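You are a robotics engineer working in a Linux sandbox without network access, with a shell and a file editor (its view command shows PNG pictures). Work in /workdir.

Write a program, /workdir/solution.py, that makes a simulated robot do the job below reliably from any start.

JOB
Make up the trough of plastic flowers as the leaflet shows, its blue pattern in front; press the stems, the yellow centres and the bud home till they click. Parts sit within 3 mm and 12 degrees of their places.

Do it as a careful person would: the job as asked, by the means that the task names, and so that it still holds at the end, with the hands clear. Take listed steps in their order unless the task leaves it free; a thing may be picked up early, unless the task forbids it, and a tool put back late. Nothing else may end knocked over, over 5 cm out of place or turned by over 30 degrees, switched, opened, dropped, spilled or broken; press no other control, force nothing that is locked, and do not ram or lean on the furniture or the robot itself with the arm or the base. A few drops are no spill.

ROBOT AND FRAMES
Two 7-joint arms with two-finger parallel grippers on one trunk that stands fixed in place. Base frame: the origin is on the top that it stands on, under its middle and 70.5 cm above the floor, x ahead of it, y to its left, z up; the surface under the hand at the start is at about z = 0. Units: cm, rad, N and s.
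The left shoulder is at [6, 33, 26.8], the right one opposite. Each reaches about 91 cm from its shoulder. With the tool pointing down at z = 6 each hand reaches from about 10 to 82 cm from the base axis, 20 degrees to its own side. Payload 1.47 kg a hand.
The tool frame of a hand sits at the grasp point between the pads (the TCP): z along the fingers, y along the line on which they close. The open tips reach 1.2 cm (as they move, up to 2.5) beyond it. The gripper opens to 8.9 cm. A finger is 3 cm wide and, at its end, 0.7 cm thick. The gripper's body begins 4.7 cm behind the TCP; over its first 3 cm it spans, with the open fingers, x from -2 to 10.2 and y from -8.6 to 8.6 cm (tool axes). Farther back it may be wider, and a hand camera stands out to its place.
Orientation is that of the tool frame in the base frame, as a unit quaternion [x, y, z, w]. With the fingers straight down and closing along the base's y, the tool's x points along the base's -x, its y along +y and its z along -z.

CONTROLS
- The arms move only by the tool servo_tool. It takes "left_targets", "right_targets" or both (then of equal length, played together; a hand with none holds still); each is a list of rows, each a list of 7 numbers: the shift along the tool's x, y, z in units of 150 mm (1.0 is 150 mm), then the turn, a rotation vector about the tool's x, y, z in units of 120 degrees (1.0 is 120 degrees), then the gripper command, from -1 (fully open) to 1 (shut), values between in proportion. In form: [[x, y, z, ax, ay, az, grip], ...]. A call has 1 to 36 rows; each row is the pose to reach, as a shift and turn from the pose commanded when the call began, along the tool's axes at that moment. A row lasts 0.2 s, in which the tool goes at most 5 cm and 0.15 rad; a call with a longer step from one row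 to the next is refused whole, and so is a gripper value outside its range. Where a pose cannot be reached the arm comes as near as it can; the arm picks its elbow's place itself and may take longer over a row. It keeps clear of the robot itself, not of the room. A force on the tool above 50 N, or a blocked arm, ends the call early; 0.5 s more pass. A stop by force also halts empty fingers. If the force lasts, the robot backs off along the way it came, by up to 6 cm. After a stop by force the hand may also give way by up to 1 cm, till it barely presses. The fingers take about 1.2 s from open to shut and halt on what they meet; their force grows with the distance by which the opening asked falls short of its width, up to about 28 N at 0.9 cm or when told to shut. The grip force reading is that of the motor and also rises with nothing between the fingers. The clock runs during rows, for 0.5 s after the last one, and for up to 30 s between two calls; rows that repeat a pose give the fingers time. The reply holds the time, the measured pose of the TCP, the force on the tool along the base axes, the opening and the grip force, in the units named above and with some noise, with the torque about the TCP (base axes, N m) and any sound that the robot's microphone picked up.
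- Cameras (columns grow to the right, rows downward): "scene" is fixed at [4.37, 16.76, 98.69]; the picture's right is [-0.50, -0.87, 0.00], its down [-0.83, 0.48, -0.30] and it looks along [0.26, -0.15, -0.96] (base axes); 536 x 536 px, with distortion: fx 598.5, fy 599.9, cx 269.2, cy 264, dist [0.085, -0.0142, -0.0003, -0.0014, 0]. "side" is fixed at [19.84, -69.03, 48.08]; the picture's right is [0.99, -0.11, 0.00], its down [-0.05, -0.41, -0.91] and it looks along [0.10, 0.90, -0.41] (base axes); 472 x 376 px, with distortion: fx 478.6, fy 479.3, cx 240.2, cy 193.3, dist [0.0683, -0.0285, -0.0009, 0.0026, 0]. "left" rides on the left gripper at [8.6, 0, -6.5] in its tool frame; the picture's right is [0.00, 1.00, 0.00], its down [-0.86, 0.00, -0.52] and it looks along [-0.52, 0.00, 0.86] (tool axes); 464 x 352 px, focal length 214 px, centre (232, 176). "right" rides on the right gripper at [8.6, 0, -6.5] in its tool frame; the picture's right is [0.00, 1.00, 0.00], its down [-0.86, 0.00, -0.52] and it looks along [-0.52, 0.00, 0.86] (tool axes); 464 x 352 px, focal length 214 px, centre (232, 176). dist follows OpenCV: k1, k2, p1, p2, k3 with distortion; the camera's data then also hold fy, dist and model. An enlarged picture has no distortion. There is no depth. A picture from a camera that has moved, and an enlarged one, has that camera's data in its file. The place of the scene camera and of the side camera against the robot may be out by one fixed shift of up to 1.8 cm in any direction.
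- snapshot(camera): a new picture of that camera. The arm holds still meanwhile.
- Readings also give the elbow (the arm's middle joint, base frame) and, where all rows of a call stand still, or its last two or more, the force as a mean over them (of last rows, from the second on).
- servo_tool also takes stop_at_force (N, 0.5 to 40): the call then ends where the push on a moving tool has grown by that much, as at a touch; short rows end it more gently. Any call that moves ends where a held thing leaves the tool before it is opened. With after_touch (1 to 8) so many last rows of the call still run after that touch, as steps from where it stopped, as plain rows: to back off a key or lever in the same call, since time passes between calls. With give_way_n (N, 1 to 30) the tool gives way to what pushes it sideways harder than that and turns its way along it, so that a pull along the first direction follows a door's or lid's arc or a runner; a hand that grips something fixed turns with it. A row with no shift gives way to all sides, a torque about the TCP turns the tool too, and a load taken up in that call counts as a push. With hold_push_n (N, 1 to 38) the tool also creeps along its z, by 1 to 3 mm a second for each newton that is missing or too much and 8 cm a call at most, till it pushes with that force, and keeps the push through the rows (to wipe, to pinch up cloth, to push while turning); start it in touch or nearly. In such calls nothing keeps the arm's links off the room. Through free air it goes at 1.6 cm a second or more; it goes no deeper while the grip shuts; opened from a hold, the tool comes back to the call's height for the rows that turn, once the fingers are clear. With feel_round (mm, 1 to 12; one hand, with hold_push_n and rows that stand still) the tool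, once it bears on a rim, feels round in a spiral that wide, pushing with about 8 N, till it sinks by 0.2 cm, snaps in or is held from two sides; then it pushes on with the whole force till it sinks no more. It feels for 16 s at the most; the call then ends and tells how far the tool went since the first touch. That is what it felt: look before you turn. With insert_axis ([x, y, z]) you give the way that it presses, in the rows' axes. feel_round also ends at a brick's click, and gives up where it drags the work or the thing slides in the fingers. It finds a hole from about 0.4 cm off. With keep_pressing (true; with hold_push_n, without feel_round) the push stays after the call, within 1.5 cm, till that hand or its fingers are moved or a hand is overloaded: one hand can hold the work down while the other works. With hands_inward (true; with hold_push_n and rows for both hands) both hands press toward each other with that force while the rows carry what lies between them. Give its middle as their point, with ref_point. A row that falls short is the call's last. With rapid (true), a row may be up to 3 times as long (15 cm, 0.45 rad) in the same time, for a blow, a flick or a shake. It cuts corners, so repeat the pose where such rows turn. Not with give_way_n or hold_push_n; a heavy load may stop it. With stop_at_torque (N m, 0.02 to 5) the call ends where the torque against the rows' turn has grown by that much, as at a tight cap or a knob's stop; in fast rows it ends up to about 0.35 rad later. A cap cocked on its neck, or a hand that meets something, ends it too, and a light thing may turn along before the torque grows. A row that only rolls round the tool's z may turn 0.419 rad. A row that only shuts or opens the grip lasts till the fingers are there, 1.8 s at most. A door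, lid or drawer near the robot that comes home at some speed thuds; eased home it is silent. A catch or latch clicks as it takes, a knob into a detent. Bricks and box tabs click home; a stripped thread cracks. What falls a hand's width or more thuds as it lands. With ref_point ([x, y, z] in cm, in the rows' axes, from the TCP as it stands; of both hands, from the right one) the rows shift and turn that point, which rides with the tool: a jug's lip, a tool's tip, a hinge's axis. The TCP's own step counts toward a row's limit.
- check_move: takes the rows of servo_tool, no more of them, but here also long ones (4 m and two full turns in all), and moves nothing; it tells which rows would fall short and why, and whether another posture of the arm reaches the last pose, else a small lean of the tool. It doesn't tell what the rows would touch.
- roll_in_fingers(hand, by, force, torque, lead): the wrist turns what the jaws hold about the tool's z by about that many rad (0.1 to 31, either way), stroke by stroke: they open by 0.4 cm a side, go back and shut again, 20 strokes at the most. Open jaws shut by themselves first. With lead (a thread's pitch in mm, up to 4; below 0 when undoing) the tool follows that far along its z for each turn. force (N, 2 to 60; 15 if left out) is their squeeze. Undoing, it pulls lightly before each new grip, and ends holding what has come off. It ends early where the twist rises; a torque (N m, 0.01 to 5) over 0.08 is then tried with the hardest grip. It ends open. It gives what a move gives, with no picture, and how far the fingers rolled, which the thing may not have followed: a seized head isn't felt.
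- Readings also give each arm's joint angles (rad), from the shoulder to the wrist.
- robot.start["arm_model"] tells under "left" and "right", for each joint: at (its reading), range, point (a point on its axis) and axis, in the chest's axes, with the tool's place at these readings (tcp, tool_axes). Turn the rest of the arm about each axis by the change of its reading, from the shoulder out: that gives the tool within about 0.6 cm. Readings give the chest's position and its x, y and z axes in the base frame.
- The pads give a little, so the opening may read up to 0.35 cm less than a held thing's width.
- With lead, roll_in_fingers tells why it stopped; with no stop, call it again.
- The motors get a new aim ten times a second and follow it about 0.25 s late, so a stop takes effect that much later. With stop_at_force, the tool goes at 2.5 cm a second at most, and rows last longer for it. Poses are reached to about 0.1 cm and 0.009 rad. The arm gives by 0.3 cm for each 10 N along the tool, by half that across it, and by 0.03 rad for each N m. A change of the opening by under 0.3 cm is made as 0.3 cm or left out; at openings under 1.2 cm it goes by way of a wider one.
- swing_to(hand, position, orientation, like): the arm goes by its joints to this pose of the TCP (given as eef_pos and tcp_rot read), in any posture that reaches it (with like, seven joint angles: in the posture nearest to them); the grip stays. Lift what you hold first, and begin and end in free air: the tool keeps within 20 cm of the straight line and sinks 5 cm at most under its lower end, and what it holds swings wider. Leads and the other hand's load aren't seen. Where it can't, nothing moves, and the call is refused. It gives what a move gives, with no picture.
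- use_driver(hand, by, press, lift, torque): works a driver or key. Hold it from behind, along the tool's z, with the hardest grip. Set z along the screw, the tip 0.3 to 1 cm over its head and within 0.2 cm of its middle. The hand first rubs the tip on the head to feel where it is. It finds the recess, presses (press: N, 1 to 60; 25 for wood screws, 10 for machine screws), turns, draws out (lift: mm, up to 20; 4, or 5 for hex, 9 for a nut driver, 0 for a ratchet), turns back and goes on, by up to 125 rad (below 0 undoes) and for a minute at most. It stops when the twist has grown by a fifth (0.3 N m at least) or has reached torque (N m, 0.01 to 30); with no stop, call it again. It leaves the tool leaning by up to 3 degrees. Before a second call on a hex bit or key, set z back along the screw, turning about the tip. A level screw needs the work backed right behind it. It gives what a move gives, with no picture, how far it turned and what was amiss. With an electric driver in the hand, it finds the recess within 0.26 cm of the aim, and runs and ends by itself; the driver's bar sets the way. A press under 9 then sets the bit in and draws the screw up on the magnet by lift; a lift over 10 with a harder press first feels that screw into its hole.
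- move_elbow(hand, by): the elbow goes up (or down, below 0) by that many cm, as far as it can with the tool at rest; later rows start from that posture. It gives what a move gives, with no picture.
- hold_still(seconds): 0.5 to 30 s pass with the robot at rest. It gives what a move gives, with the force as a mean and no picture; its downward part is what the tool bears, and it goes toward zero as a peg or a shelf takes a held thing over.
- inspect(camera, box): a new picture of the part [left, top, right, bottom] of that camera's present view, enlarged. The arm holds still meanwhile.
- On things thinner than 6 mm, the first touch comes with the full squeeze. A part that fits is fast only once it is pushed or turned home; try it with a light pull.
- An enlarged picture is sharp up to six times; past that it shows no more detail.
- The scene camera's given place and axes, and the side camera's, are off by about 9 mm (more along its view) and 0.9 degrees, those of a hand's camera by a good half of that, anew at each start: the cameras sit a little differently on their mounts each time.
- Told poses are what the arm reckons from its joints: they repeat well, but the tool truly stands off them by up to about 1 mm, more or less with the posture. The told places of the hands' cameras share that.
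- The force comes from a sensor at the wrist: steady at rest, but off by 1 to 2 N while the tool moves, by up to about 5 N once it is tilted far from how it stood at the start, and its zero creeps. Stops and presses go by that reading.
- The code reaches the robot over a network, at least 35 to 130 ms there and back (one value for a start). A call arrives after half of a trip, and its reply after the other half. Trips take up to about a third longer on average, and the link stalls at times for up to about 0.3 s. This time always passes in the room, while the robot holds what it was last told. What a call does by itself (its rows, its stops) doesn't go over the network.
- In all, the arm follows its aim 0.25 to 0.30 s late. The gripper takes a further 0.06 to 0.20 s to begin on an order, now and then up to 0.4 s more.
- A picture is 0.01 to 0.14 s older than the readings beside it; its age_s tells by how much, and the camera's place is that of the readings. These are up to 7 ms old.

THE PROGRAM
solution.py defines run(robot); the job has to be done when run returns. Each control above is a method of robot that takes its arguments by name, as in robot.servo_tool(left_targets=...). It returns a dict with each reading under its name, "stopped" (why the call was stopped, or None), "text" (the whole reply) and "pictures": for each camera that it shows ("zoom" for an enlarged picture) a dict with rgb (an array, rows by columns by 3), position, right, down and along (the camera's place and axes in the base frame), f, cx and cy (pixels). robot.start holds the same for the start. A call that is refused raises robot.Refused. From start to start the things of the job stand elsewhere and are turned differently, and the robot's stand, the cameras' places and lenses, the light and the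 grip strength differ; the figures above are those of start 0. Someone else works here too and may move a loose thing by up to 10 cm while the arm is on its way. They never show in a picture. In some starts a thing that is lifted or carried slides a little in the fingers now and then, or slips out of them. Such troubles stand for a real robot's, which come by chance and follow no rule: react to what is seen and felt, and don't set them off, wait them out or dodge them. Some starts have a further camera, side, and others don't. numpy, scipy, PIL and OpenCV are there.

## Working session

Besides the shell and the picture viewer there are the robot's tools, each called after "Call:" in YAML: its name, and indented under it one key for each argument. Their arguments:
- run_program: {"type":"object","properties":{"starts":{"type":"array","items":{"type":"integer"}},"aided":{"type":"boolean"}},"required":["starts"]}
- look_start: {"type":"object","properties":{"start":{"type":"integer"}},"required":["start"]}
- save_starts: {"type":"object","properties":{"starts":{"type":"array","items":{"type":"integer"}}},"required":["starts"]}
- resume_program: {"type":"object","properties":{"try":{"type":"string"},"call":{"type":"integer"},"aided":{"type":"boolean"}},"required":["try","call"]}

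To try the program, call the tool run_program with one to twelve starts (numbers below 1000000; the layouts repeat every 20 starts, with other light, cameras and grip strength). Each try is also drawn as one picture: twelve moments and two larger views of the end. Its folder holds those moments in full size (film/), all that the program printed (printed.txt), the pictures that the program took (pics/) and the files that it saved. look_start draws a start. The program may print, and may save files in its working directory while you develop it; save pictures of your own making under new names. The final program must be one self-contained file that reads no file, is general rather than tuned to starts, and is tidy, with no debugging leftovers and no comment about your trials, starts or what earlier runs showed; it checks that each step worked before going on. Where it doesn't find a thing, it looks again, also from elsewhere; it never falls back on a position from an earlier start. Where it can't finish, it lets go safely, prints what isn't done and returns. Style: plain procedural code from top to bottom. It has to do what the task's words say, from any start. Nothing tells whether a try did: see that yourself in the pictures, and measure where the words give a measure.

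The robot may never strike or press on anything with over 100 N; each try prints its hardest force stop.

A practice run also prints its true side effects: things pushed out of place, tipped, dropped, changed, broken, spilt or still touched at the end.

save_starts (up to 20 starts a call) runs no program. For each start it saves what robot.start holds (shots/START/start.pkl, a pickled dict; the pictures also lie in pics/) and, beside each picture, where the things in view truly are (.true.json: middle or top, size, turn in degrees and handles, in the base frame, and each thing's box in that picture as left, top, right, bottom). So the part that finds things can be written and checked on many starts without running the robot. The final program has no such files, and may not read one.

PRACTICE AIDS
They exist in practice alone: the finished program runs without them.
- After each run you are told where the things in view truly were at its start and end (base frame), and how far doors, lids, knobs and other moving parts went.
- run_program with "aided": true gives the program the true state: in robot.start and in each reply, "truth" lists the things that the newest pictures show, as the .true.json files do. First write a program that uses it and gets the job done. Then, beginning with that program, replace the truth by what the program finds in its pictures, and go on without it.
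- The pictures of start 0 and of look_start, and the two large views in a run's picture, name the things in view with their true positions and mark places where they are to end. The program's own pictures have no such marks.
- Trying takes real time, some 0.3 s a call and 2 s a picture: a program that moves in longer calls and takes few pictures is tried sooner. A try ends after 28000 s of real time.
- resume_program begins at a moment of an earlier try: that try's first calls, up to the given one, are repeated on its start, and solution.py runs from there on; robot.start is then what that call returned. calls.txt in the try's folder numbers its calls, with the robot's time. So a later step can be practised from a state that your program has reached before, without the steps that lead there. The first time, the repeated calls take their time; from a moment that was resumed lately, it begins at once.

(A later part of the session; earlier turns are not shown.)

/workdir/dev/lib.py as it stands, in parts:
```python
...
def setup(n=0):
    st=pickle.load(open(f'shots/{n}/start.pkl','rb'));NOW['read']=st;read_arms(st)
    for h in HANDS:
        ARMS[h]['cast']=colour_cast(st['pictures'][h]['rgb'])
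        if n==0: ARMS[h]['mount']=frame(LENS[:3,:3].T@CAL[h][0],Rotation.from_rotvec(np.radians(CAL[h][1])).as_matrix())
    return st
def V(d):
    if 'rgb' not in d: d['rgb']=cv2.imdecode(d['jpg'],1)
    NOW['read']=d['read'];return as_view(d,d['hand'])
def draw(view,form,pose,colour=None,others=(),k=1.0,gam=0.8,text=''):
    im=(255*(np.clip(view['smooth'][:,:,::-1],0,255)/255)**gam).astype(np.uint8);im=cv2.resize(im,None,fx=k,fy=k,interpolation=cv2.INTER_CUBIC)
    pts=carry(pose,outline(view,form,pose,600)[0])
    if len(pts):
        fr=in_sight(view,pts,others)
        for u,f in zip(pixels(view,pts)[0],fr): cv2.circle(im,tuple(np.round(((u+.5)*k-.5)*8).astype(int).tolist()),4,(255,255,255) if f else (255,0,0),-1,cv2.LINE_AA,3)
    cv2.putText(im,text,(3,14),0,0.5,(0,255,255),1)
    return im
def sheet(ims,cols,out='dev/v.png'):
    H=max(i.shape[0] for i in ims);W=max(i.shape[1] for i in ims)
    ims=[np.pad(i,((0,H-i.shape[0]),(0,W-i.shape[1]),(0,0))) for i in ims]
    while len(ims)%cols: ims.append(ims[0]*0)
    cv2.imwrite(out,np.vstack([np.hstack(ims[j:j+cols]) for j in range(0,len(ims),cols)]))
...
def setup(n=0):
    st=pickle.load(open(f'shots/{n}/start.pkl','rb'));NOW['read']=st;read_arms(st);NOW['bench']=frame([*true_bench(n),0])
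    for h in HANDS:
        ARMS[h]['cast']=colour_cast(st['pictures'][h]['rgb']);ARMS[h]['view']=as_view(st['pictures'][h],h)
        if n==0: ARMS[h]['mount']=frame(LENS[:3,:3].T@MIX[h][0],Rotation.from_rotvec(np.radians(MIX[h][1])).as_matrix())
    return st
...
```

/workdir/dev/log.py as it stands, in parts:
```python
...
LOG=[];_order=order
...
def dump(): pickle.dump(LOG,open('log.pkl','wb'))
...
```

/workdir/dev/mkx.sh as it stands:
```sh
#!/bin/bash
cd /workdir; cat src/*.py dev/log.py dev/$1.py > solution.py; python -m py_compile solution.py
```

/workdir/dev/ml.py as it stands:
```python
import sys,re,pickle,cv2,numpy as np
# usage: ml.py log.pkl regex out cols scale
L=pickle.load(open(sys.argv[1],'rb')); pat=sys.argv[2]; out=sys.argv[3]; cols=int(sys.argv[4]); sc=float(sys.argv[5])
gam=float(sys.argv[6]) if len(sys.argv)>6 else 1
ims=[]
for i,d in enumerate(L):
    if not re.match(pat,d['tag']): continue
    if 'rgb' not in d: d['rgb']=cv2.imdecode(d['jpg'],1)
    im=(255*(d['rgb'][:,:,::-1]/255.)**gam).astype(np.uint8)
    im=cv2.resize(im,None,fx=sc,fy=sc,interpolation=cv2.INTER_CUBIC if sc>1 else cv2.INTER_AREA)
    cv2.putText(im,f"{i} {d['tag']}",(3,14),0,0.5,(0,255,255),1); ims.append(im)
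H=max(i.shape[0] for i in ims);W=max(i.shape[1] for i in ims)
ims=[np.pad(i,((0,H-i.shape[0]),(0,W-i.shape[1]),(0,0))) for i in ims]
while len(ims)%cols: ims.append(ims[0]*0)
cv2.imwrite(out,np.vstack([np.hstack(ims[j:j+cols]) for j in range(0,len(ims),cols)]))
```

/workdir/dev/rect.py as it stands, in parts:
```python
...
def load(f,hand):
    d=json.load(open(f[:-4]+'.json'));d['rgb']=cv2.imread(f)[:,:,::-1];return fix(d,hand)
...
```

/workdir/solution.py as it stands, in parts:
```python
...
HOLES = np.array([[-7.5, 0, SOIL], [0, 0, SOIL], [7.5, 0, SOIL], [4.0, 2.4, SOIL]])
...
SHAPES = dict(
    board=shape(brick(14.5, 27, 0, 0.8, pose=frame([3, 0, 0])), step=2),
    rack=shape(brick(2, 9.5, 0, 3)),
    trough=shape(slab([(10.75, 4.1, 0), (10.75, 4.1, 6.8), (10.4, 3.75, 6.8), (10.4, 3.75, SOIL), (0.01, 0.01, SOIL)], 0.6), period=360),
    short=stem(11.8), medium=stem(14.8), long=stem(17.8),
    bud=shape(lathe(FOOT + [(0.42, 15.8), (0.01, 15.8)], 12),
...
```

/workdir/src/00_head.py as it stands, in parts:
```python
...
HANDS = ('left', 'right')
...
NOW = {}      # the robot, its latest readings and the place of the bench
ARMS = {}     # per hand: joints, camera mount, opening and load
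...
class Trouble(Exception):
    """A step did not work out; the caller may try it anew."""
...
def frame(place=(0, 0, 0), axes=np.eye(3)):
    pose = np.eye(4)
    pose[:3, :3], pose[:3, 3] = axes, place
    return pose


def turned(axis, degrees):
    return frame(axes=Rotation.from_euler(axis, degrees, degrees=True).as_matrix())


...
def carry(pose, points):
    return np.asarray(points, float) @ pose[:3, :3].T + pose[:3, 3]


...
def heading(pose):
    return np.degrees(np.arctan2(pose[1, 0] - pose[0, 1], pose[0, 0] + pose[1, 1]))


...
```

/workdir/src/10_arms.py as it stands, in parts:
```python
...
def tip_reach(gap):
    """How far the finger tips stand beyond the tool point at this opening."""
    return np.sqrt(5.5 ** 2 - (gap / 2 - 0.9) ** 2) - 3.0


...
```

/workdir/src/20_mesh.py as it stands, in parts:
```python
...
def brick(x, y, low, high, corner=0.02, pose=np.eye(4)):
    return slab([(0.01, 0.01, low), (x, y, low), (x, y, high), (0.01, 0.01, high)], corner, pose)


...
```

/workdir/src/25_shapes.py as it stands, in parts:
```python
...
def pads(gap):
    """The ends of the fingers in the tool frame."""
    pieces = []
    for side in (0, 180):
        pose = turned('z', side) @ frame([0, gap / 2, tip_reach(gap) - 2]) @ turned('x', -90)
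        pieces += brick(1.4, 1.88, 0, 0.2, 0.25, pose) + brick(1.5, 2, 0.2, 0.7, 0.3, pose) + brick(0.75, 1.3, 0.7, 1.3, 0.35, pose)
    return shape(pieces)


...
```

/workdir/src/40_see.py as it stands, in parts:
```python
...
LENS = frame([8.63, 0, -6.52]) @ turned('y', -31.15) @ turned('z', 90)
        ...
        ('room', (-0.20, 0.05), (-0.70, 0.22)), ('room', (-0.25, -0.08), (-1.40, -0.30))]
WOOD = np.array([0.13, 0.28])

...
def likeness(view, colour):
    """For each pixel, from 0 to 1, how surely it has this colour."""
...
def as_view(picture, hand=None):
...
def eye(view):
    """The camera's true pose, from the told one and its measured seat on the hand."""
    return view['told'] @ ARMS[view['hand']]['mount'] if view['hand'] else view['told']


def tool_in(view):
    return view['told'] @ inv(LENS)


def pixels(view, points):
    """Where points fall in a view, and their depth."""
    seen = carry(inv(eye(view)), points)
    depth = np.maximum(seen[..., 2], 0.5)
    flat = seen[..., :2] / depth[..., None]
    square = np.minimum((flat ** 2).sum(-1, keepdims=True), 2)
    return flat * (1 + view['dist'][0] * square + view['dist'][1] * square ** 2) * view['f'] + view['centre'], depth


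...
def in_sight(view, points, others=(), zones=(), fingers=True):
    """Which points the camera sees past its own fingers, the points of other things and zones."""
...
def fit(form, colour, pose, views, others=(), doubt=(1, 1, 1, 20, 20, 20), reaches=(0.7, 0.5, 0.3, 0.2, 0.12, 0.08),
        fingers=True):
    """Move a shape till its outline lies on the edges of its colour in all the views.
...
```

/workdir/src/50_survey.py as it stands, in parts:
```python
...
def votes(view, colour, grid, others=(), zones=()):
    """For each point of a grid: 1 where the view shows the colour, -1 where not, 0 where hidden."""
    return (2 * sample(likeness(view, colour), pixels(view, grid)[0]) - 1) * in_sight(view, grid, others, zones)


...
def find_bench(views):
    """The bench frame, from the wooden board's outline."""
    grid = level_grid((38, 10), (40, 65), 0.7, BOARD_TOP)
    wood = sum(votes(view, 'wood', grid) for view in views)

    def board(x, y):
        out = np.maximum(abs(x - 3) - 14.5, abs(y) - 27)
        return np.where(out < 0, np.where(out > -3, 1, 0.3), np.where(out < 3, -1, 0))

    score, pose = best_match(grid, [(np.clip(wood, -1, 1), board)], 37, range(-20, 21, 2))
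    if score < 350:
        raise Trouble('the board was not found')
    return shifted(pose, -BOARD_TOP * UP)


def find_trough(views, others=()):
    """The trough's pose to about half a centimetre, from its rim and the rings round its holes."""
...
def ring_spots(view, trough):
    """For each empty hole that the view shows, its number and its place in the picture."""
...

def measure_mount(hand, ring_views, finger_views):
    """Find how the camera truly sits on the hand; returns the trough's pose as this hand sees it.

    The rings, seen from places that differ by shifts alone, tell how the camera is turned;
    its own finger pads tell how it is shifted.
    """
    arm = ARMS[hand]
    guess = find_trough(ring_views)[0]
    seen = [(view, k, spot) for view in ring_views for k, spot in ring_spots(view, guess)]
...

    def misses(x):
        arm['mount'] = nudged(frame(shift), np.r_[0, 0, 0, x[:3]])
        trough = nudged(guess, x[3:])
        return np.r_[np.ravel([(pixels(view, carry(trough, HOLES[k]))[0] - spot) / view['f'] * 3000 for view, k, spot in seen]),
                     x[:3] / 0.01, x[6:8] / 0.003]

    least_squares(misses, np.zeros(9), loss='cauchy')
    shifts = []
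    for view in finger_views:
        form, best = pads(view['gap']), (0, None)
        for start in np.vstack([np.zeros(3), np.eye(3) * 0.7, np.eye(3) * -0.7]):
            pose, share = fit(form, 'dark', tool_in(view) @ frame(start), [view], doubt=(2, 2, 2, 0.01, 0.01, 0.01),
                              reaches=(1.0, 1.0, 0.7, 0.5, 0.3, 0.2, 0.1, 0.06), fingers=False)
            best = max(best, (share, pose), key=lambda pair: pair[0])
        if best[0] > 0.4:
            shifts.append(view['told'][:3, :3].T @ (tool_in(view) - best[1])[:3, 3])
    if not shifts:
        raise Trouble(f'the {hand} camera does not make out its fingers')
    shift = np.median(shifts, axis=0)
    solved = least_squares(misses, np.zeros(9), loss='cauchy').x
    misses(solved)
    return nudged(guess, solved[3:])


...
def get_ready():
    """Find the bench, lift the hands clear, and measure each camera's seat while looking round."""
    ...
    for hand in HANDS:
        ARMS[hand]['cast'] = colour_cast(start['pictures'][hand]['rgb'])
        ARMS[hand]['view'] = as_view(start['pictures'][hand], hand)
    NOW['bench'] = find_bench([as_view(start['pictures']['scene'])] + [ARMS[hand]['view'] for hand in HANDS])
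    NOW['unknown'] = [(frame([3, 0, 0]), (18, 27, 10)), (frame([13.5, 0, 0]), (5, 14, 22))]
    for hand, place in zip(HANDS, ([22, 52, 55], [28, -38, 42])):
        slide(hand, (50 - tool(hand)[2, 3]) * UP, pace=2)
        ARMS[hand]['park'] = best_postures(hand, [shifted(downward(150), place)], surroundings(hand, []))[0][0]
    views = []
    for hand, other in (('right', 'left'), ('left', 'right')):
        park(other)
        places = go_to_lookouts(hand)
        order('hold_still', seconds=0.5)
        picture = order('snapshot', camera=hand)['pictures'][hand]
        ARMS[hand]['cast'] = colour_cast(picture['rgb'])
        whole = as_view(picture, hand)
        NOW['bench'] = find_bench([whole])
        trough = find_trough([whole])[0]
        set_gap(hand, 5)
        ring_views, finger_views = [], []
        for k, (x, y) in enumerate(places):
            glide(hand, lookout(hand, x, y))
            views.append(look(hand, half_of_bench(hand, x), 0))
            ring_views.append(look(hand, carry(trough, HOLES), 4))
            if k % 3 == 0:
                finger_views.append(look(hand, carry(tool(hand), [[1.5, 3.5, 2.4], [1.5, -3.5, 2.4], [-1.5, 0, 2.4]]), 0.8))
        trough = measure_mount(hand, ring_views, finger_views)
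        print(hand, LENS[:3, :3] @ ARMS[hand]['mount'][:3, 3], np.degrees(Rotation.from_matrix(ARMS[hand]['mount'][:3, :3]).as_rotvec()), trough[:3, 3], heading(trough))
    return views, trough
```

View /workdir/dev/v.png

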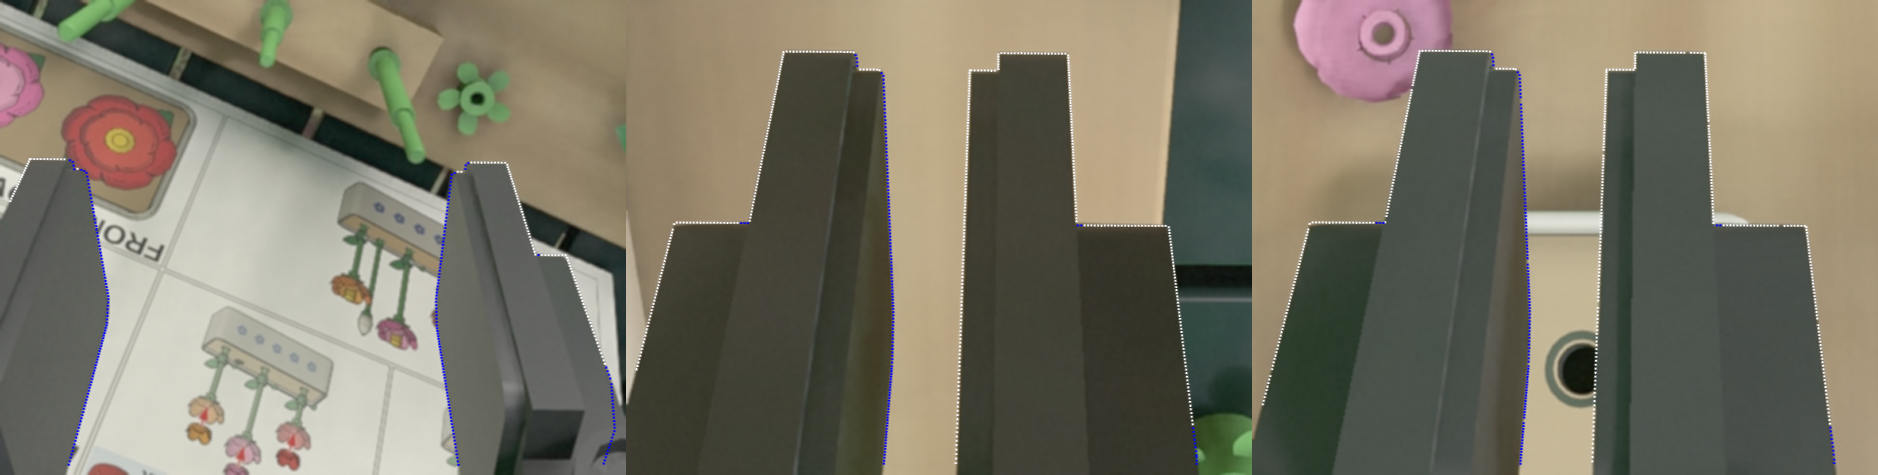

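```bash
cd /workdir; python - <<'E'
s=open('src/25_shapes.py').read()
s=s.replace("frame([0, gap / 2, tip_reach(gap) - 2])","frame([0.06 * (1 - side / 90), gap / 2, tip_reach(gap) - 2.03])")
s=s.replace("brick(1.4, 1.88, 0, 0.2, 0.25, pose) + brick(1.5, 2, 0.2, 0.7, 0.3, pose) + brick(0.75, 1.3, 0.7, 1.3, 0.35, pose)","brick(1.5, 1.95, 0, 0.2, 0.28, pose) + brick(1.5, 2.06, 0.2, 0.7, 0.18, pose) + brick(0.72, 1.3, 0.7, 1.39, 0.35, pose)")
open('src/25_shapes.py','w').write(s)
E
python dev/ml.py runs/016_start0/log.pkl 'survey' dev/v.png 4 1 0.8; python - <<'E'
import cv2,numpy as np
a=cv2.imread('/workdir/dev/v.png');t=lambda k:a[k//4*352:k//4*352+352,k%4*464:k%4*464+464]
cv2.imwrite('/workdir/dev/v.png',np.vstack([np.hstack([t(k) for k in r]) for r in((11,12,15,17),(19,13,18,20))]))
E
```

```text
(no output)
```

View /workdir/dev/v.png

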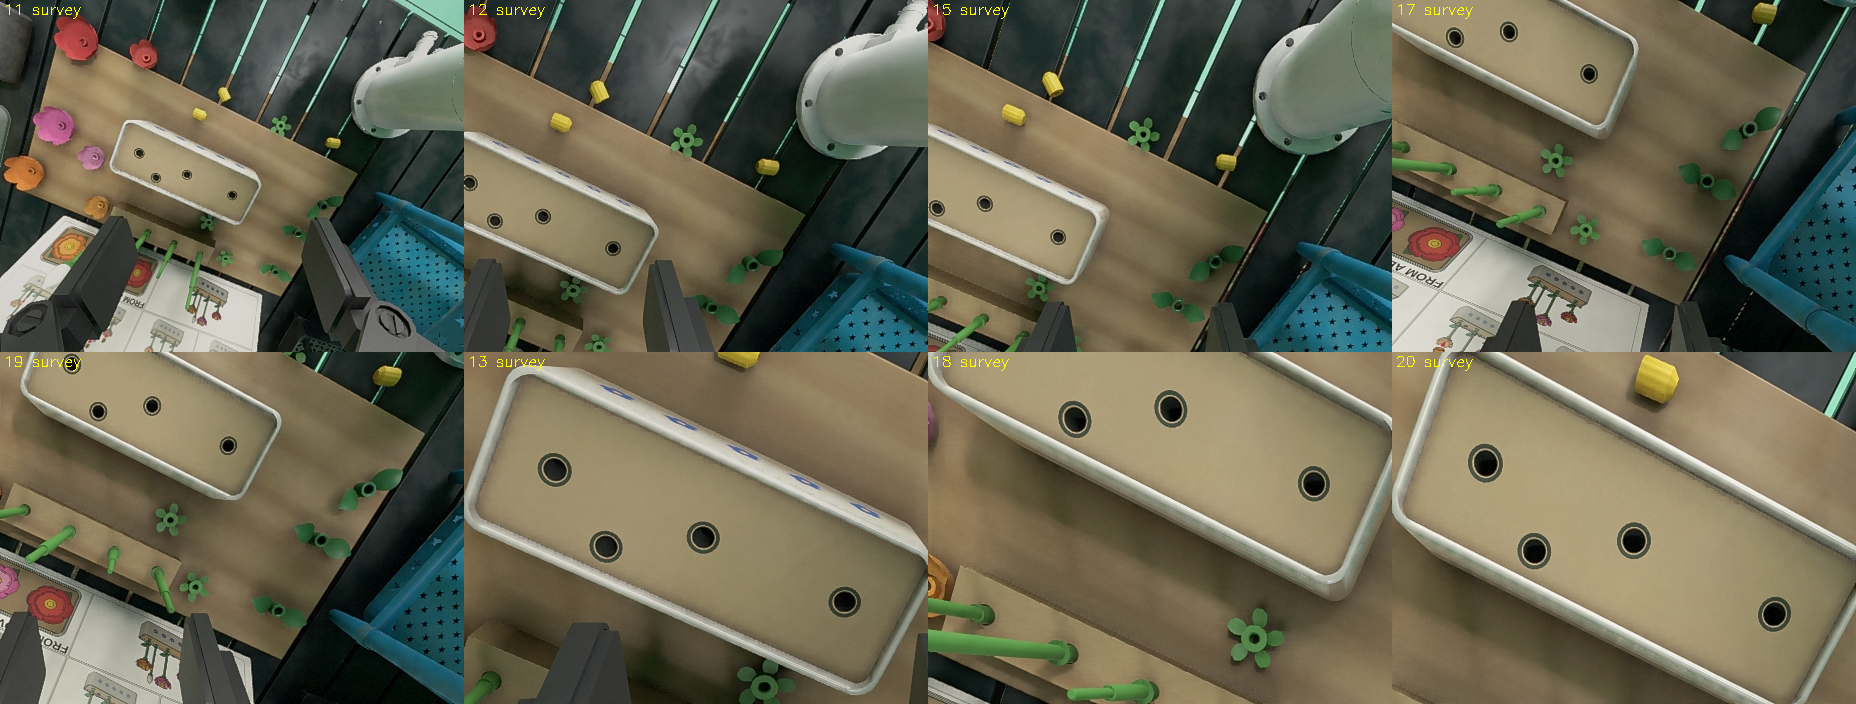

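```bash
cd /workdir; cat > dev/t9.py <<'E'
def run(robot):
    NOW.update(robot=robot,read=robot.start,settled=True)
    try:
        NOW['tag']='survey'
        get_ready();print('time',NOW['read']['time'],NOW['bench'][:2,3],heading(NOW['bench']))
    finally:
        LOG.append({h:(ARMS[h]['mount'],ARMS[h]['cast']) for h in HANDS});dump()
E
bash dev/mkx.sh t9
```

```text
(no output)
```

Call:
run_program:
  starts: [21,22,24,34,35,38]
  aided: true

```text
start 21: the program ran to its end; ended at 49 s after 48 calls; force stops 0; side effects: none; picture: runs/017_start21/film.png
truly, at the start (base frame, cm): white flower trough middle [30.5, 18.0, 4.2], turned -90.0 degrees; leaf pair middle [23.2, 41.5, 1.7], turned 87.0 degrees; green calyx middle [29.0, 35.6, 1.4], turned -172.0 degrees; large red petal cup middle [19.1, -7.0, 2.0], turned 88.0 degrees; small red petal cup middle [17.5, 6.2, 1.1], turned 43.0 degrees; leaf pair middle [33.5, 40.5, 1.7], turned -90.0 degrees; green calyx middle [38.6, 30.3, 1.4], turned -101.0 degrees; large pink petal cup middle [30.5, -5.4, 2.0], turned -4.0 degrees; small pink petal cup middle [39.2, 13.2, 1.8], turned 83.0 degrees; leaf pair middle [42.5, 40.5, 1.7], turned -90.0 degrees; green calyx middle [44.5, 33.0, 1.4], turned -90.0 degrees; large orange petal cup middle [42.5, -4.8, 2.0], turned -90.0 degrees; small orange petal cup middle [44.5, 2.8, 1.8], turned -90.0 degrees; short green stem middle [44.0, 20.5, 6.7], turned 0.0 degrees; yellow flower centre middle [16.8, 36.7, 0.8], turned -177.0 degrees; long green stem middle [44.0, 15.5, 9.7], turned 0.0 degrees
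truly, at the end (base frame, cm): white flower trough middle [30.5, 18.0, 4.2], turned -90.0 degrees; leaf pair middle [23.2, 41.5, 1.7], turned 87.0 degrees; green calyx middle [29.0, 35.6, 1.4], turned -172.0 degrees; large red petal cup middle [19.1, -7.0, 2.0], turned 88.0 degrees; small red petal cup middle [17.5, 6.2, 1.1], turned 43.0 degrees; leaf pair middle [33.5, 40.5, 1.7], turned -90.0 degrees; green calyx middle [38.6, 30.3, 1.4], turned -101.0 degrees; large pink petal cup middle [30.5, -5.4, 2.0], turned -4.0 degrees; small pink petal cup middle [39.2, 13.2, 1.8], turned 83.0 degrees; leaf pair middle [42.5, 40.5, 1.7], turned -90.0 degrees; green calyx middle [44.5, 33.0, 1.4], turned -90.0 degrees; large orange petal cup middle [42.5, -4.8, 2.0], turned -90.0 degrees; small orange petal cup middle [44.5, 2.8, 1.8], turned -90.0 degrees; short green stem middle [44.0, 20.5, 6.7], turned 0.0 degrees; yellow flower centre middle [16.8, 36.7, 0.8], turned -177.0 degrees; long green stem middle [44.0, 15.5, 9.7], turned 0.0 degrees
right [-0.85 -0.49  0.63] [ 0.53  0.2  -0.54] [30.36 18.02  0.75] -89.99990320136229
left [ 0.61  0.2  -0.24] [-0.71  0.28 -0.2 ] [30.65 18.1   0.74] -90.01274753813408
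time 48.7 [31.  17.7] 0.0

start 22: the program ran to its end; ended at 48 s after 48 calls; force stops 0; side effects: none; picture: runs/017_start22/film.png
truly, at the start (base frame, cm): white flower trough middle [30.5, 18.0, 4.2], turned -90.0 degrees; leaf pair middle [18.1, 39.7, 0.9], turned -178.0 degrees; green calyx middle [18.2, 29.9, 0.6], turned 165.0 degrees; large red petal cup middle [24.5, -4.8, 2.0], turned -90.0 degrees; small red petal cup middle [19.2, 5.5, 1.8], turned -123.0 degrees; leaf pair middle [33.5, 40.5, 1.7], turned -90.0 degrees; green calyx middle [39.5, 27.5, 1.4], turned 81.0 degrees; large pink petal cup middle [33.5, -4.8, 2.0], turned -90.0 degrees; small pink petal cup middle [34.2, 2.5, 1.8], turned 11.0 degrees; leaf pair middle [42.5, 40.5, 1.7], turned -90.0 degrees; green calyx middle [44.4, 30.0, 1.4], turned -5.0 degrees; large orange petal cup middle [42.5, -4.8, 2.0], turned -90.0 degrees; small orange petal cup middle [44.5, 2.8, 1.8], turned -90.0 degrees; short green stem middle [44.0, 20.5, 6.7], turned 0.0 degrees; yellow flower centre middle [23.3, 10.7, 1.6], turned -134.0 degrees; long green stem middle [44.0, 15.5, 9.7], turned 0.0 degrees
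truly, at the end (base frame, cm): white flower trough middle [30.5, 18.0, 4.2], turned -90.0 degrees; leaf pair middle [18.1, 39.7, 0.9], turned -178.0 degrees; green calyx middle [18.2, 29.9, 0.6], turned 165.0 degrees; large red petal cup middle [24.5, -4.8, 2.0], turned -90.0 degrees; small red petal cup middle [19.2, 5.5, 1.8], turned -123.0 degrees; leaf pair middle [33.5, 40.5, 1.7], turned -90.0 degrees; green calyx middle [39.5, 27.5, 1.4], turned 81.0 degrees; large pink petal cup middle [33.5, -4.8, 2.0], turned -90.0 degrees; small pink petal cup middle [34.2, 2.5, 1.8], turned 11.0 degrees; leaf pair middle [42.5, 40.5, 1.7], turned -90.0 degrees; green calyx middle [44.4, 30.0, 1.4], turned -5.0 degrees; large orange petal cup middle [42.5, -4.8, 2.0], turned -90.0 degrees; small orange petal cup middle [44.5, 2.8, 1.8], turned -90.0 degrees; short green stem middle [44.0, 20.5, 6.7], turned 0.0 degrees; yellow flower centre middle [23.3, 10.7, 1.6], turned -134.0 degrees; long green stem middle [44.0, 15.5, 9.7], turned 0.0 degrees
right [-0.15 -1.01  0.53] [-0.11  0.53  0.21] [30.52 18.08  0.72] -89.99671929443555
left [ 0.42 -0.02 -0.5 ] [-0.68  0.17  0.37] [30.56 17.99  0.69] -89.9599795425694
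time 47.9 [30.3 17.7] 0.0

start 24: the program ran to its end; ended at 51 s after 48 calls; force stops 0; side effects: none; picture: runs/017_start24/film.png
truly, at the start (base frame, cm): white flower trough middle [25.5, 23.0, 4.2], turned -90.0 degrees; leaf pair middle [19.5, 45.5, 1.7], turned -90.0 degrees; green calyx middle [15.9, 30.6, 1.4], turned 174.0 degrees; large red petal cup middle [14.9, 0.6, 2.0], turned 5.0 degrees; small red petal cup middle [23.6, 7.6, 1.8], turned -130.0 degrees; leaf pair middle [28.5, 45.5, 1.7], turned -90.0 degrees; green calyx middle [33.2, 43.9, 1.4], turned 87.0 degrees; large pink petal cup middle [28.5, 0.2, 2.0], turned -90.0 degrees; small pink petal cup middle [33.9, 8.5, 1.8], turned -76.0 degrees; leaf pair middle [37.5, 45.5, 1.7], turned -90.0 degrees; green calyx middle [39.5, 38.0, 1.4], turned -90.0 degrees; large orange petal cup middle [37.5, 0.2, 2.0], turned -90.0 degrees; small orange petal cup middle [39.5, 7.8, 1.8], turned -90.0 degrees; short green stem middle [39.0, 25.5, 6.7], turned 0.0 degrees; yellow flower centre middle [16.8, 35.8, 1.6], turned -124.0 degrees; long green stem middle [39.0, 20.5, 9.7], turned 0.0 degrees
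truly, at the end (base frame, cm): white flower trough middle [25.5, 23.0, 4.2], turned -90.0 degrees; leaf pair middle [19.5, 45.5, 1.7], turned -90.0 degrees; green calyx middle [15.9, 30.6, 1.4], turned 174.0 degrees; large red petal cup middle [14.9, 0.6, 2.0], turned 5.0 degrees; small red petal cup middle [23.6, 7.6, 1.8], turned -130.0 degrees; leaf pair middle [28.5, 45.5, 1.7], turned -90.0 degrees; green calyx middle [33.2, 43.9, 1.4], turned 87.0 degrees; large pink petal cup middle [28.5, 0.2, 2.0], turned -90.0 degrees; small pink petal cup middle [33.9, 8.5, 1.8], turned -76.0 degrees; leaf pair middle [37.5, 45.5, 1.7], turned -90.0 degrees; green calyx middle [39.5, 38.0, 1.4], turned -90.0 degrees; large orange petal cup middle [37.5, 0.2, 2.0], turned -90.0 degrees; small orange petal cup middle [39.5, 7.8, 1.8], turned -90.0 degrees; short green stem middle [39.0, 25.5, 6.7], turned 0.0 degrees; yellow flower centre middle [16.8, 35.8, 1.6], turned -124.0 degrees; long green stem middle [39.0, 20.5, 9.7], turned 0.0 degrees
right [-0.46 -0.03  0.32] [-0.63  0.18  0.28] [25.51 23.01  0.78] -90.08544670529545
left [-0.55  0.01  1.13] [-0.25  0.39 -0.66] [25.42 22.99  0.79] -90.00779245788726
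time 49.9 [25.4 27.5] -2.0

start 34: the program ran to its end; ended at 53 s after 49 calls; force stops 0; side effects: none; picture: runs/017_start34/film.png
truly, at the start (base frame, cm): white flower trough middle [30.5, 13.0, 4.2], turned -90.0 degrees; leaf pair middle [16.8, 35.0, 1.0], turned -80.0 degrees; green calyx middle [18.0, 23.0, 1.0], turned -169.0 degrees; large red petal cup middle [24.5, -9.8, 2.0], turned -90.0 degrees; small red petal cup middle [22.7, 3.5, 1.8], turned 177.0 degrees; leaf pair middle [33.5, 35.5, 1.7], turned -90.0 degrees; green calyx middle [38.8, 16.7, 1.4], turned 164.0 degrees; large pink petal cup middle [33.5, -9.8, 2.0], turned -90.0 degrees; small pink petal cup middle [38.1, -2.1, 1.8], turned 149.0 degrees; leaf pair middle [42.5, 35.5, 1.7], turned -90.0 degrees; green calyx middle [44.5, 28.0, 1.4], turned -90.0 degrees; large orange petal cup middle [43.6, -11.9, 2.0], turned -122.0 degrees; small orange petal cup middle [44.5, -2.2, 1.8], turned -90.0 degrees; short green stem middle [44.0, 15.5, 6.7], turned 0.0 degrees; yellow flower centre middle [21.5, -2.0, 1.6], turned -133.0 degrees; long green stem middle [44.0, 10.5, 9.7], turned 0.0 degrees
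truly, at the end (base frame, cm): white flower trough middle [30.5, 13.0, 4.2], turned -90.0 degrees; leaf pair middle [16.8, 35.0, 1.0], turned -80.0 degrees; green calyx middle [18.0, 23.0, 1.0], turned -169.0 degrees; large red petal cup middle [24.5, -9.8, 2.0], turned -90.0 degrees; small red petal cup middle [22.7, 3.5, 1.8], turned 177.0 degrees; leaf pair middle [33.5, 35.5, 1.7], turned -90.0 degrees; green calyx middle [38.8, 16.7, 1.4], turned 164.0 degrees; large pink petal cup middle [33.5, -9.8, 2.0], turned -90.0 degrees; small pink petal cup middle [38.1, -2.1, 1.8], turned 149.0 degrees; leaf pair middle [42.5, 35.5, 1.7], turned -90.0 degrees; green calyx middle [44.5, 28.0, 1.4], turned -90.0 degrees; large orange petal cup middle [43.6, -11.9, 2.0], turned -122.0 degrees; small orange petal cup middle [44.5, -2.2, 1.8], turned -90.0 degrees; short green stem middle [44.0, 15.5, 6.7], turned 0.0 degrees; yellow flower centre middle [21.5, -2.0, 1.6], turned -133.0 degrees; long green stem middle [44.0, 10.5, 9.7], turned 0.0 degrees
right [-0.08  0.54 -0.45] [-0.08 -0.05 -0.06] [30.5  13.02  0.77] -89.98782437870977
left [0.42 0.43 0.31] [-0.92 -0.28  0.12] [30.51 12.95  0.74] -90.13020002546617
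time 52.8 [30.3 12.8] 0.0

start 35: the program ran to its end; ended at 56 s after 50 calls; force stops 0; side effects: none; picture: runs/017_start35/film.png
truly, at the start (base frame, cm): white flower trough middle [19.9, 10.7, 4.2], turned -177.0 degrees; leaf pair middle [21.1, 30.3, 1.7], turned 22.0 degrees; green calyx middle [13.1, 22.0, 0.6], turned 38.0 degrees; large red petal cup middle [15.1, -16.0, 2.0], turned 87.0 degrees; small red petal cup middle [24.4, -7.7, 1.8], turned 142.0 degrees; leaf pair middle [28.5, 30.5, 1.7], turned -90.0 degrees; green calyx middle [28.9, 23.4, 1.4], turned -173.0 degrees; large pink petal cup middle [28.5, -14.8, 2.0], turned -90.0 degrees; small pink petal cup middle [32.9, -4.2, 1.8], turned 12.0 degrees; leaf pair middle [37.5, 30.5, 1.7], turned -90.0 degrees; green calyx middle [39.5, 23.0, 1.4], turned -90.0 degrees; large orange petal cup middle [37.5, -14.8, 2.0], turned -90.0 degrees; small orange petal cup middle [39.5, -7.2, 1.8], turned -90.0 degrees; short green stem middle [39.0, 10.5, 6.7], turned 0.0 degrees; yellow flower centre middle [23.9, 24.3, 1.6], turned -171.0 degrees; long green stem middle [39.0, 5.5, 9.7], turned 0.0 degrees
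truly, at the end (base frame, cm): white flower trough middle [19.9, 10.7, 4.2], turned -177.0 degrees; leaf pair middle [21.1, 30.3, 1.7], turned 22.0 degrees; green calyx middle [13.1, 22.0, 0.6], turned 38.0 degrees; large red petal cup middle [15.1, -16.0, 2.0], turned 87.0 degrees; small red petal cup middle [24.4, -7.7, 1.8], turned 142.0 degrees; leaf pair middle [28.5, 30.5, 1.7], turned -90.0 degrees; green calyx middle [28.9, 23.4, 1.4], turned -173.0 degrees; large pink petal cup middle [28.5, -14.8, 2.0], turned -90.0 degrees; small pink petal cup middle [32.9, -4.2, 1.8], turned 12.0 degrees; leaf pair middle [37.5, 30.5, 1.7], turned -90.0 degrees; green calyx middle [39.5, 23.0, 1.4], turned -90.0 degrees; large orange petal cup middle [37.5, -14.8, 2.0], turned -90.0 degrees; small orange petal cup middle [39.5, -7.2, 1.8], turned -90.0 degrees; short green stem middle [39.0, 10.5, 6.7], turned 0.0 degrees; yellow flower centre middle [23.9, 24.3, 1.6], turned -171.0 degrees; long green stem middle [39.0, 5.5, 9.7], turned 0.0 degrees
right [ 0.48 -0.09  0.01] [ 0.06 -0.43 -0.09] [19.95 10.69  0.73] -177.02798416182551
left [ 0.1   0.86 -0.18] [-0.25  0.64  0.18] [19.9  10.7   0.78] -176.90112200560753
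time 55.2 [26.1  6.5] 0.0

start 38: the program ran to its end; ended at 52 s after 48 calls; force stops 0; side effects: none; picture: runs/017_start38/film.png
truly, at the start (base frame, cm): white flower trough middle [30.5, 23.0, 4.2], turned -90.0 degrees; leaf pair middle [17.5, 46.2, 0.9], turned 25.0 degrees; green calyx middle [29.6, 43.4, 1.4], turned 90.0 degrees; large red petal cup middle [24.5, 0.2, 2.0], turned -90.0 degrees; small red petal cup middle [17.5, 33.9, 1.1], turned -148.0 degrees; leaf pair middle [33.5, 45.5, 1.7], turned -90.0 degrees; green calyx middle [33.2, 37.8, 1.4], turned 133.0 degrees; large pink petal cup middle [33.5, 0.2, 2.0], turned -90.0 degrees; small pink petal cup middle [35.5, 7.8, 1.8], turned -90.0 degrees; leaf pair middle [39.6, 46.3, 1.7], turned 132.0 degrees; green calyx middle [45.7, 34.8, 1.4], turned 77.0 degrees; large orange petal cup middle [42.5, 0.2, 2.0], turned -90.0 degrees; small orange petal cup middle [44.5, 7.8, 1.8], turned -90.0 degrees; short green stem middle [44.0, 25.5, 6.7], turned 0.0 degrees; yellow flower centre middle [20.2, 41.1, 1.6], turned -106.0 degrees; long green stem middle [44.0, 20.5, 9.7], turned 0.0 degrees
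truly, at the end (base frame, cm): white flower trough middle [30.5, 23.0, 4.2], turned -90.0 degrees; leaf pair middle [17.5, 46.2, 0.9], turned 25.0 degrees; green calyx middle [29.6, 43.4, 1.4], turned 90.0 degrees; large red petal cup middle [24.5, 0.2, 2.0], turned -90.0 degrees; small red petal cup middle [17.5, 33.9, 1.1], turned -148.0 degrees; leaf pair middle [33.5, 45.5, 1.7], turned -90.0 degrees; green calyx middle [33.2, 37.8, 1.4], turned 133.0 degrees; large pink petal cup middle [33.5, 0.2, 2.0], turned -90.0 degrees; small pink petal cup middle [35.5, 7.8, 1.8], turned -90.0 degrees; leaf pair middle [39.6, 46.3, 1.7], turned 132.0 degrees; green calyx middle [45.7, 34.8, 1.4], turned 77.0 degrees; large orange petal cup middle [42.5, 0.2, 2.0], turned -90.0 degrees; small orange petal cup middle [44.5, 7.8, 1.8], turned -90.0 degrees; short green stem middle [44.0, 25.5, 6.7], turned 0.0 degrees; yellow flower centre middle [20.2, 41.1, 1.6], turned -106.0 degrees; long green stem middle [44.0, 20.5, 9.7], turned 0.0 degrees
right [-0.23 -0.21  0.34] [-0.06  0.04 -0.08] [30.44 23.03  0.81] -89.99365146710075
left [-0.18  0.02  0.71] [ 0.5   0.21 -0.12] [30.18 23.02  1.21] -89.99900069354246
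time 51.5 [31.  27.5] -2.0
```

```bash
cd /workdir; cat >> dev/lib.py <<'E'
def survey_log(n):
    setup(n%20);L=pickle.load(open(sorted(glob.glob(f'runs/01[789]_start{n}/log.pkl'))[-1],'rb'))
    for h in HANDS: ARMS[h]['mount'],ARMS[h]['cast']=L[-1][h]
    vs=[V(d) for d in L[:-1]];NOW['unknown']=[]
    return vs,[vs[k] for k in(1,4,6,8,12,15,17,19)]
E
cat > /tmp/a.py <<'E'
exec(open('/workdir/dev/lib.py').read())
vs,sv=survey_log(38)
g=frame([30.5,23,.8])@turned('z',-90)
ims=[draw(vs[k],pads(vs[k]['gap']),tool_in(vs[k])) for k in(14,21)]+[draw(vs[k],SHAPES['board'],NOW['bench']) for k in(11,0)]+[draw(vs[k],SHAPES['trough'],g) for k in(13,16,18,20)]
for k in(13,16,18,20): print([(j,((pixels(vs[k],carry(g,HOLES[j]))[0]-s)*310/vs[k]['f']).round(1)) for j,s in ring_spots(vs[k],g)])
ims+=[cv2.cvtColor((likeness(vs[k],c)*255).astype(np.uint8),cv2.COLOR_GRAY2BGR) for k,c in((14,'dark'),(21,'dark'),(11,'wood'),(0,'wood'))]
sheet(ims,4)
E
python /tmp/a.py
```

```text
[(0, array([-1.1,  1.8])), (1, array([0. , 2.2])), (2, array([1.1, 2.7])), (3, array([0.7, 2.2]))]
[(0, array([0.9, 2.6])), (1, array([1.9, 3.1])), (2, array([3.2, 3.8])), (3, array([2.7, 3.2]))]
[(0, array([-0.1,  5.8]))]
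[(0, array([-2.7,  4.2])), (1, array([-1.4,  5.3])), (2, array([-0.1,  6.2])), (3, array([-0.5,  5.1]))]
```

View /workdir/dev/v.png

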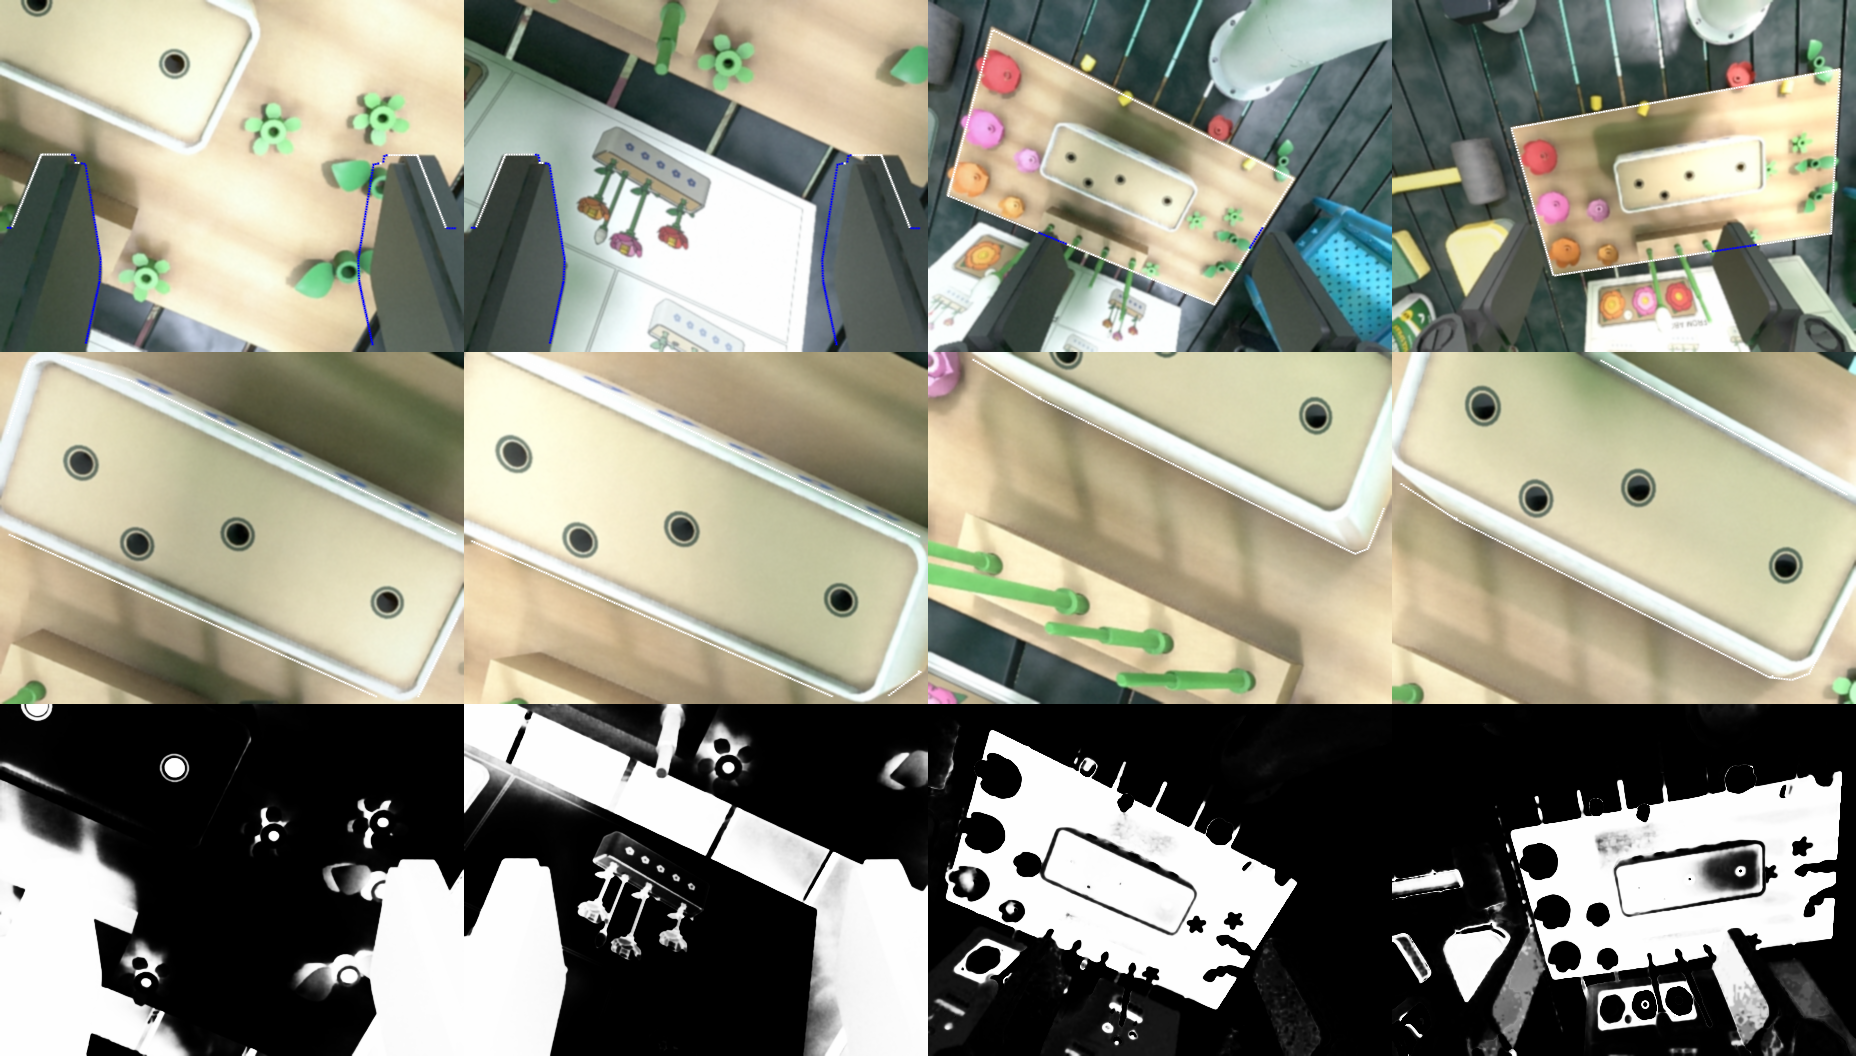

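```bash
cd /workdir; python - <<'E'
s=open('src/50_survey.py').read()
s=s.replace("""    wood = sum(votes(view, 'wood', grid) for view in views)

    def board""","""    wood = sum(votes(view, 'wood', grid) + 0.5 * sum(votes(view, colour, grid) + in_sight(view, grid) for colour in COLOURS)
               for view in views)

    def board""")
a=s.index("    shifts = []\n");b=s.index("    solved = least")
s=s[:a]+"""    views, form = [in_tool(view) for view in finger_views], pads(finger_views[0]['gap'])
    pose, share = max((fit(form, 'dark', frame(start), views, doubt=(2, 2, 2, 0.01, 0.01, 0.01), fingers=False,
                           reaches=(1.0, 1.0, 0.7, 0.5, 0.3, 0.2, 0.1, 0.06))
                       for start in np.vstack([np.eye(3) * 0.7, np.eye(3) * -0.7])), key=lambda result: result[1])
    if share < 0.5:
        raise Trouble(f'the {hand} camera does not make out its fingers')
    shift = -pose[:3, 3] @ LENS[:3, :3]
"""+s[b:]
s=s.replace("""            if k % 3 == 0:
                finger_views""","""            finger_views""").replace("for k, (x, y) in enumerate(places):","for x, y in places:")
s=s.replace("    views = []\n    for hand, other","    views, wholes = [], []\n    for hand, other").replace("""        whole = as_view(picture, hand)
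        NOW['bench'] = find_bench([whole])
        trough = find_trough([whole])[0]""","""        wholes.append(as_view(picture, hand))
        NOW['bench'] = find_bench(wholes)
        trough = find_trough(wholes)[0]""")
s=s.replace("    return views, trough\n","""    board, share = fit(SHAPES['board'], 'wood', NOW['bench'], views + wholes, doubt=(2, 2, 0.01, 0.01, 0.01, 3),
                       reaches=(2, 1.5, 1, 0.6, 0.4))
    NOW['bench'] = board
    return views, trough
""")
open('src/50_survey.py','w').write(s)
s=open('src/40_see.py').read()
s=s.replace("WOOD = np","COLOURS = ('green', 'red', 'pink', 'orange', 'yellow')\nWOOD = np",1)
s=s.replace("def pixels(view","""def in_tool(view):
    \"\"\"The same view with the tool frame as its world, for what rides with the hand.\"\"\"
    return dict(view, told=LENS)


def pixels(view""",1)
open('src/40_see.py','w').write(s)
E
cat > /tmp/a.py <<'E'
exec(open('/workdir/dev/lib.py').read())
for n in range(20):
    st=setup(n);tb=NOW['bench'][:2,3]
    for h in HANDS: ARMS[h]['mount']=np.eye(4)
    b=find_bench([as_view(st['pictures']['scene'])] + [ARMS[hand]['view'] for hand in HANDS]);print(n,(b[:2,3]-tb).round(1),round(heading(b)),end='; ')
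print()
for n in (21,22,24,34,35,38):
    vs,sv=survey_log(n);tb=NOW['bench'][:2,3];out=[]
    for w in ([vs[0]],[vs[0],vs[11]]): b=find_bench(w);out+=[(b[:2,3]-tb).round(1),heading(b)]
    t=time.time()
    for h,r,f in(('right',(2,5,7,9),(3,10)),('left',(13,16,18,20),(14,21))):
        NOW['bench']=b;g=measure_mount(h,[vs[k] for k in r],[vs[k] for k in f]);out.append(g[:3,3].round(2))
    b,sh=fit(SHAPES['board'], 'wood', b, sv+[vs[0],vs[11]], doubt=(2, 2, 0.01, 0.01, 0.01, 3),reaches=(2, 1.5, 1, 0.6, 0.4))
    print(n,*out,(b[:2,3]-tb).round(2),round(heading(b),2),round(sh,2),round(time.time()-t))
E
python /tmp/a.py
```

```text
0 [-0.9 -0.8] 2; 1 [ 1.2 -1. ] 0; 2 [ 0.5 -1. ] -2; 3 [0.5 1.2] 0; 4 [-0.1  1. ] 2; 5 [-1.5  0.6] -2; 6 [-0.2  1.1] -2; 7 [ 0.5 -0.2] -2; 8 [-0.2 -0.9] 2; 9 [ 1.2 -0.8] 0; 10 [-1.6  1.2] -2; 11 [-0.2  0.6] -2; 12 [-0.9 -0.9] 2; 13 [1.2 1.2] 0; 14 [0.5 0.5] 0; 15 [ 0.6 -0.1] 0; 16 [-0.9  0.5] -2; 17 [ 0.5 -0.2] 2; 18 [-0.2  0.3] -2; 19 [-0.9 -0.1] -2; 
21 [-0.2  0.4] 2.0 [ 0.5 -0.3] 2.0 [30.38 18.    0.75] [30.66 18.12  0.72] [0.01 0.06] -0.12 0.77 4
22 [-0.2  0.4] 2.0 [0.5 0.4] 0.0 [30.52 18.07  0.71] [30.5  17.99  0.69] [0.   0.06] -0.01 0.82 4
24 [0.6 0.3] 0.0 [0.6 0.3] 0.0 [25.52 22.98  0.76] [25.37 22.98  0.76] [-0.1 -0. ] 0.02 0.85 4
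34 [-0.2  0.5] 0.0 [-0.2  0.5] 0.0 [30.52 13.02  0.77] [30.49 12.91  0.75] [ 0. -0.] -0.09 0.84 4
35 [-0.1 -0.1] 2.0 [ 0.6 -0.1] 0.0 [19.88 10.73  0.8 ] [19.89 10.74  0.75] [-0.07  0.08] -0.0 0.69 4Traceback (most recent call last):
  File "/tmp/a.py", line 12, in <module>
    NOW['bench']=b;g=measure_mount(h,[vs[k] for k in r],[vs[k] for k in f]);out.append(g[:3,3].round(2))
                     ~~~~~~~~~~~~~^^^^^^^^^^^^^^^^^^^^^^^^^^^^^^^^^^^^^^^^^
  File "50_survey", line 104, in measure_mount
Trouble: the left camera does not make out its fingers
```

```bash
cd /workdir; cat > /tmp/a.py <<'E'
exec(open('/workdir/dev/lib.py').read())
vs,sv=survey_log(38);ARMS['left']['mount'][:3,3]=0
views=[in_tool(vs[k]) for k in(14,21)];form=pads(views[0]['gap']);ims=[]
for start in np.vstack([np.zeros(3),np.eye(3) * 0.7, np.eye(3) * -0.7]):
    p,s=fit(form, 'dark', frame(start), views, doubt=(2, 2, 2, 0.01, 0.01, 0.01), fingers=False,reaches=(1.0, 1.0, 0.7, 0.5, 0.3, 0.2, 0.1, 0.06));print(start,p[:3,3],s)
    ims.append(draw(views[0],form,p))
sheet(ims[:4],4)
E
python /tmp/a.py
```

```text
[0. 0. 0.] [ 0.321  0.036 -0.878] 0.3475
[0.7 0.  0. ] [ 0.006 -0.124 -0.328] 0.3
[0.  0.7 0. ] [ 0.288  0.026 -0.84 ] 0.3525
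[0.  0.  0.7] [ 0.003 -0.128 -0.32 ] 0.2975
[-0.7 -0.  -0. ] [ 0.032 -0.058 -0.547] 0.305
[-0.  -0.7 -0. ] [-0.166 -0.126 -0.32 ] 0.3
[-0.  -0.  -0.7] [ 0.111 -0.043 -0.636] 0.29
```

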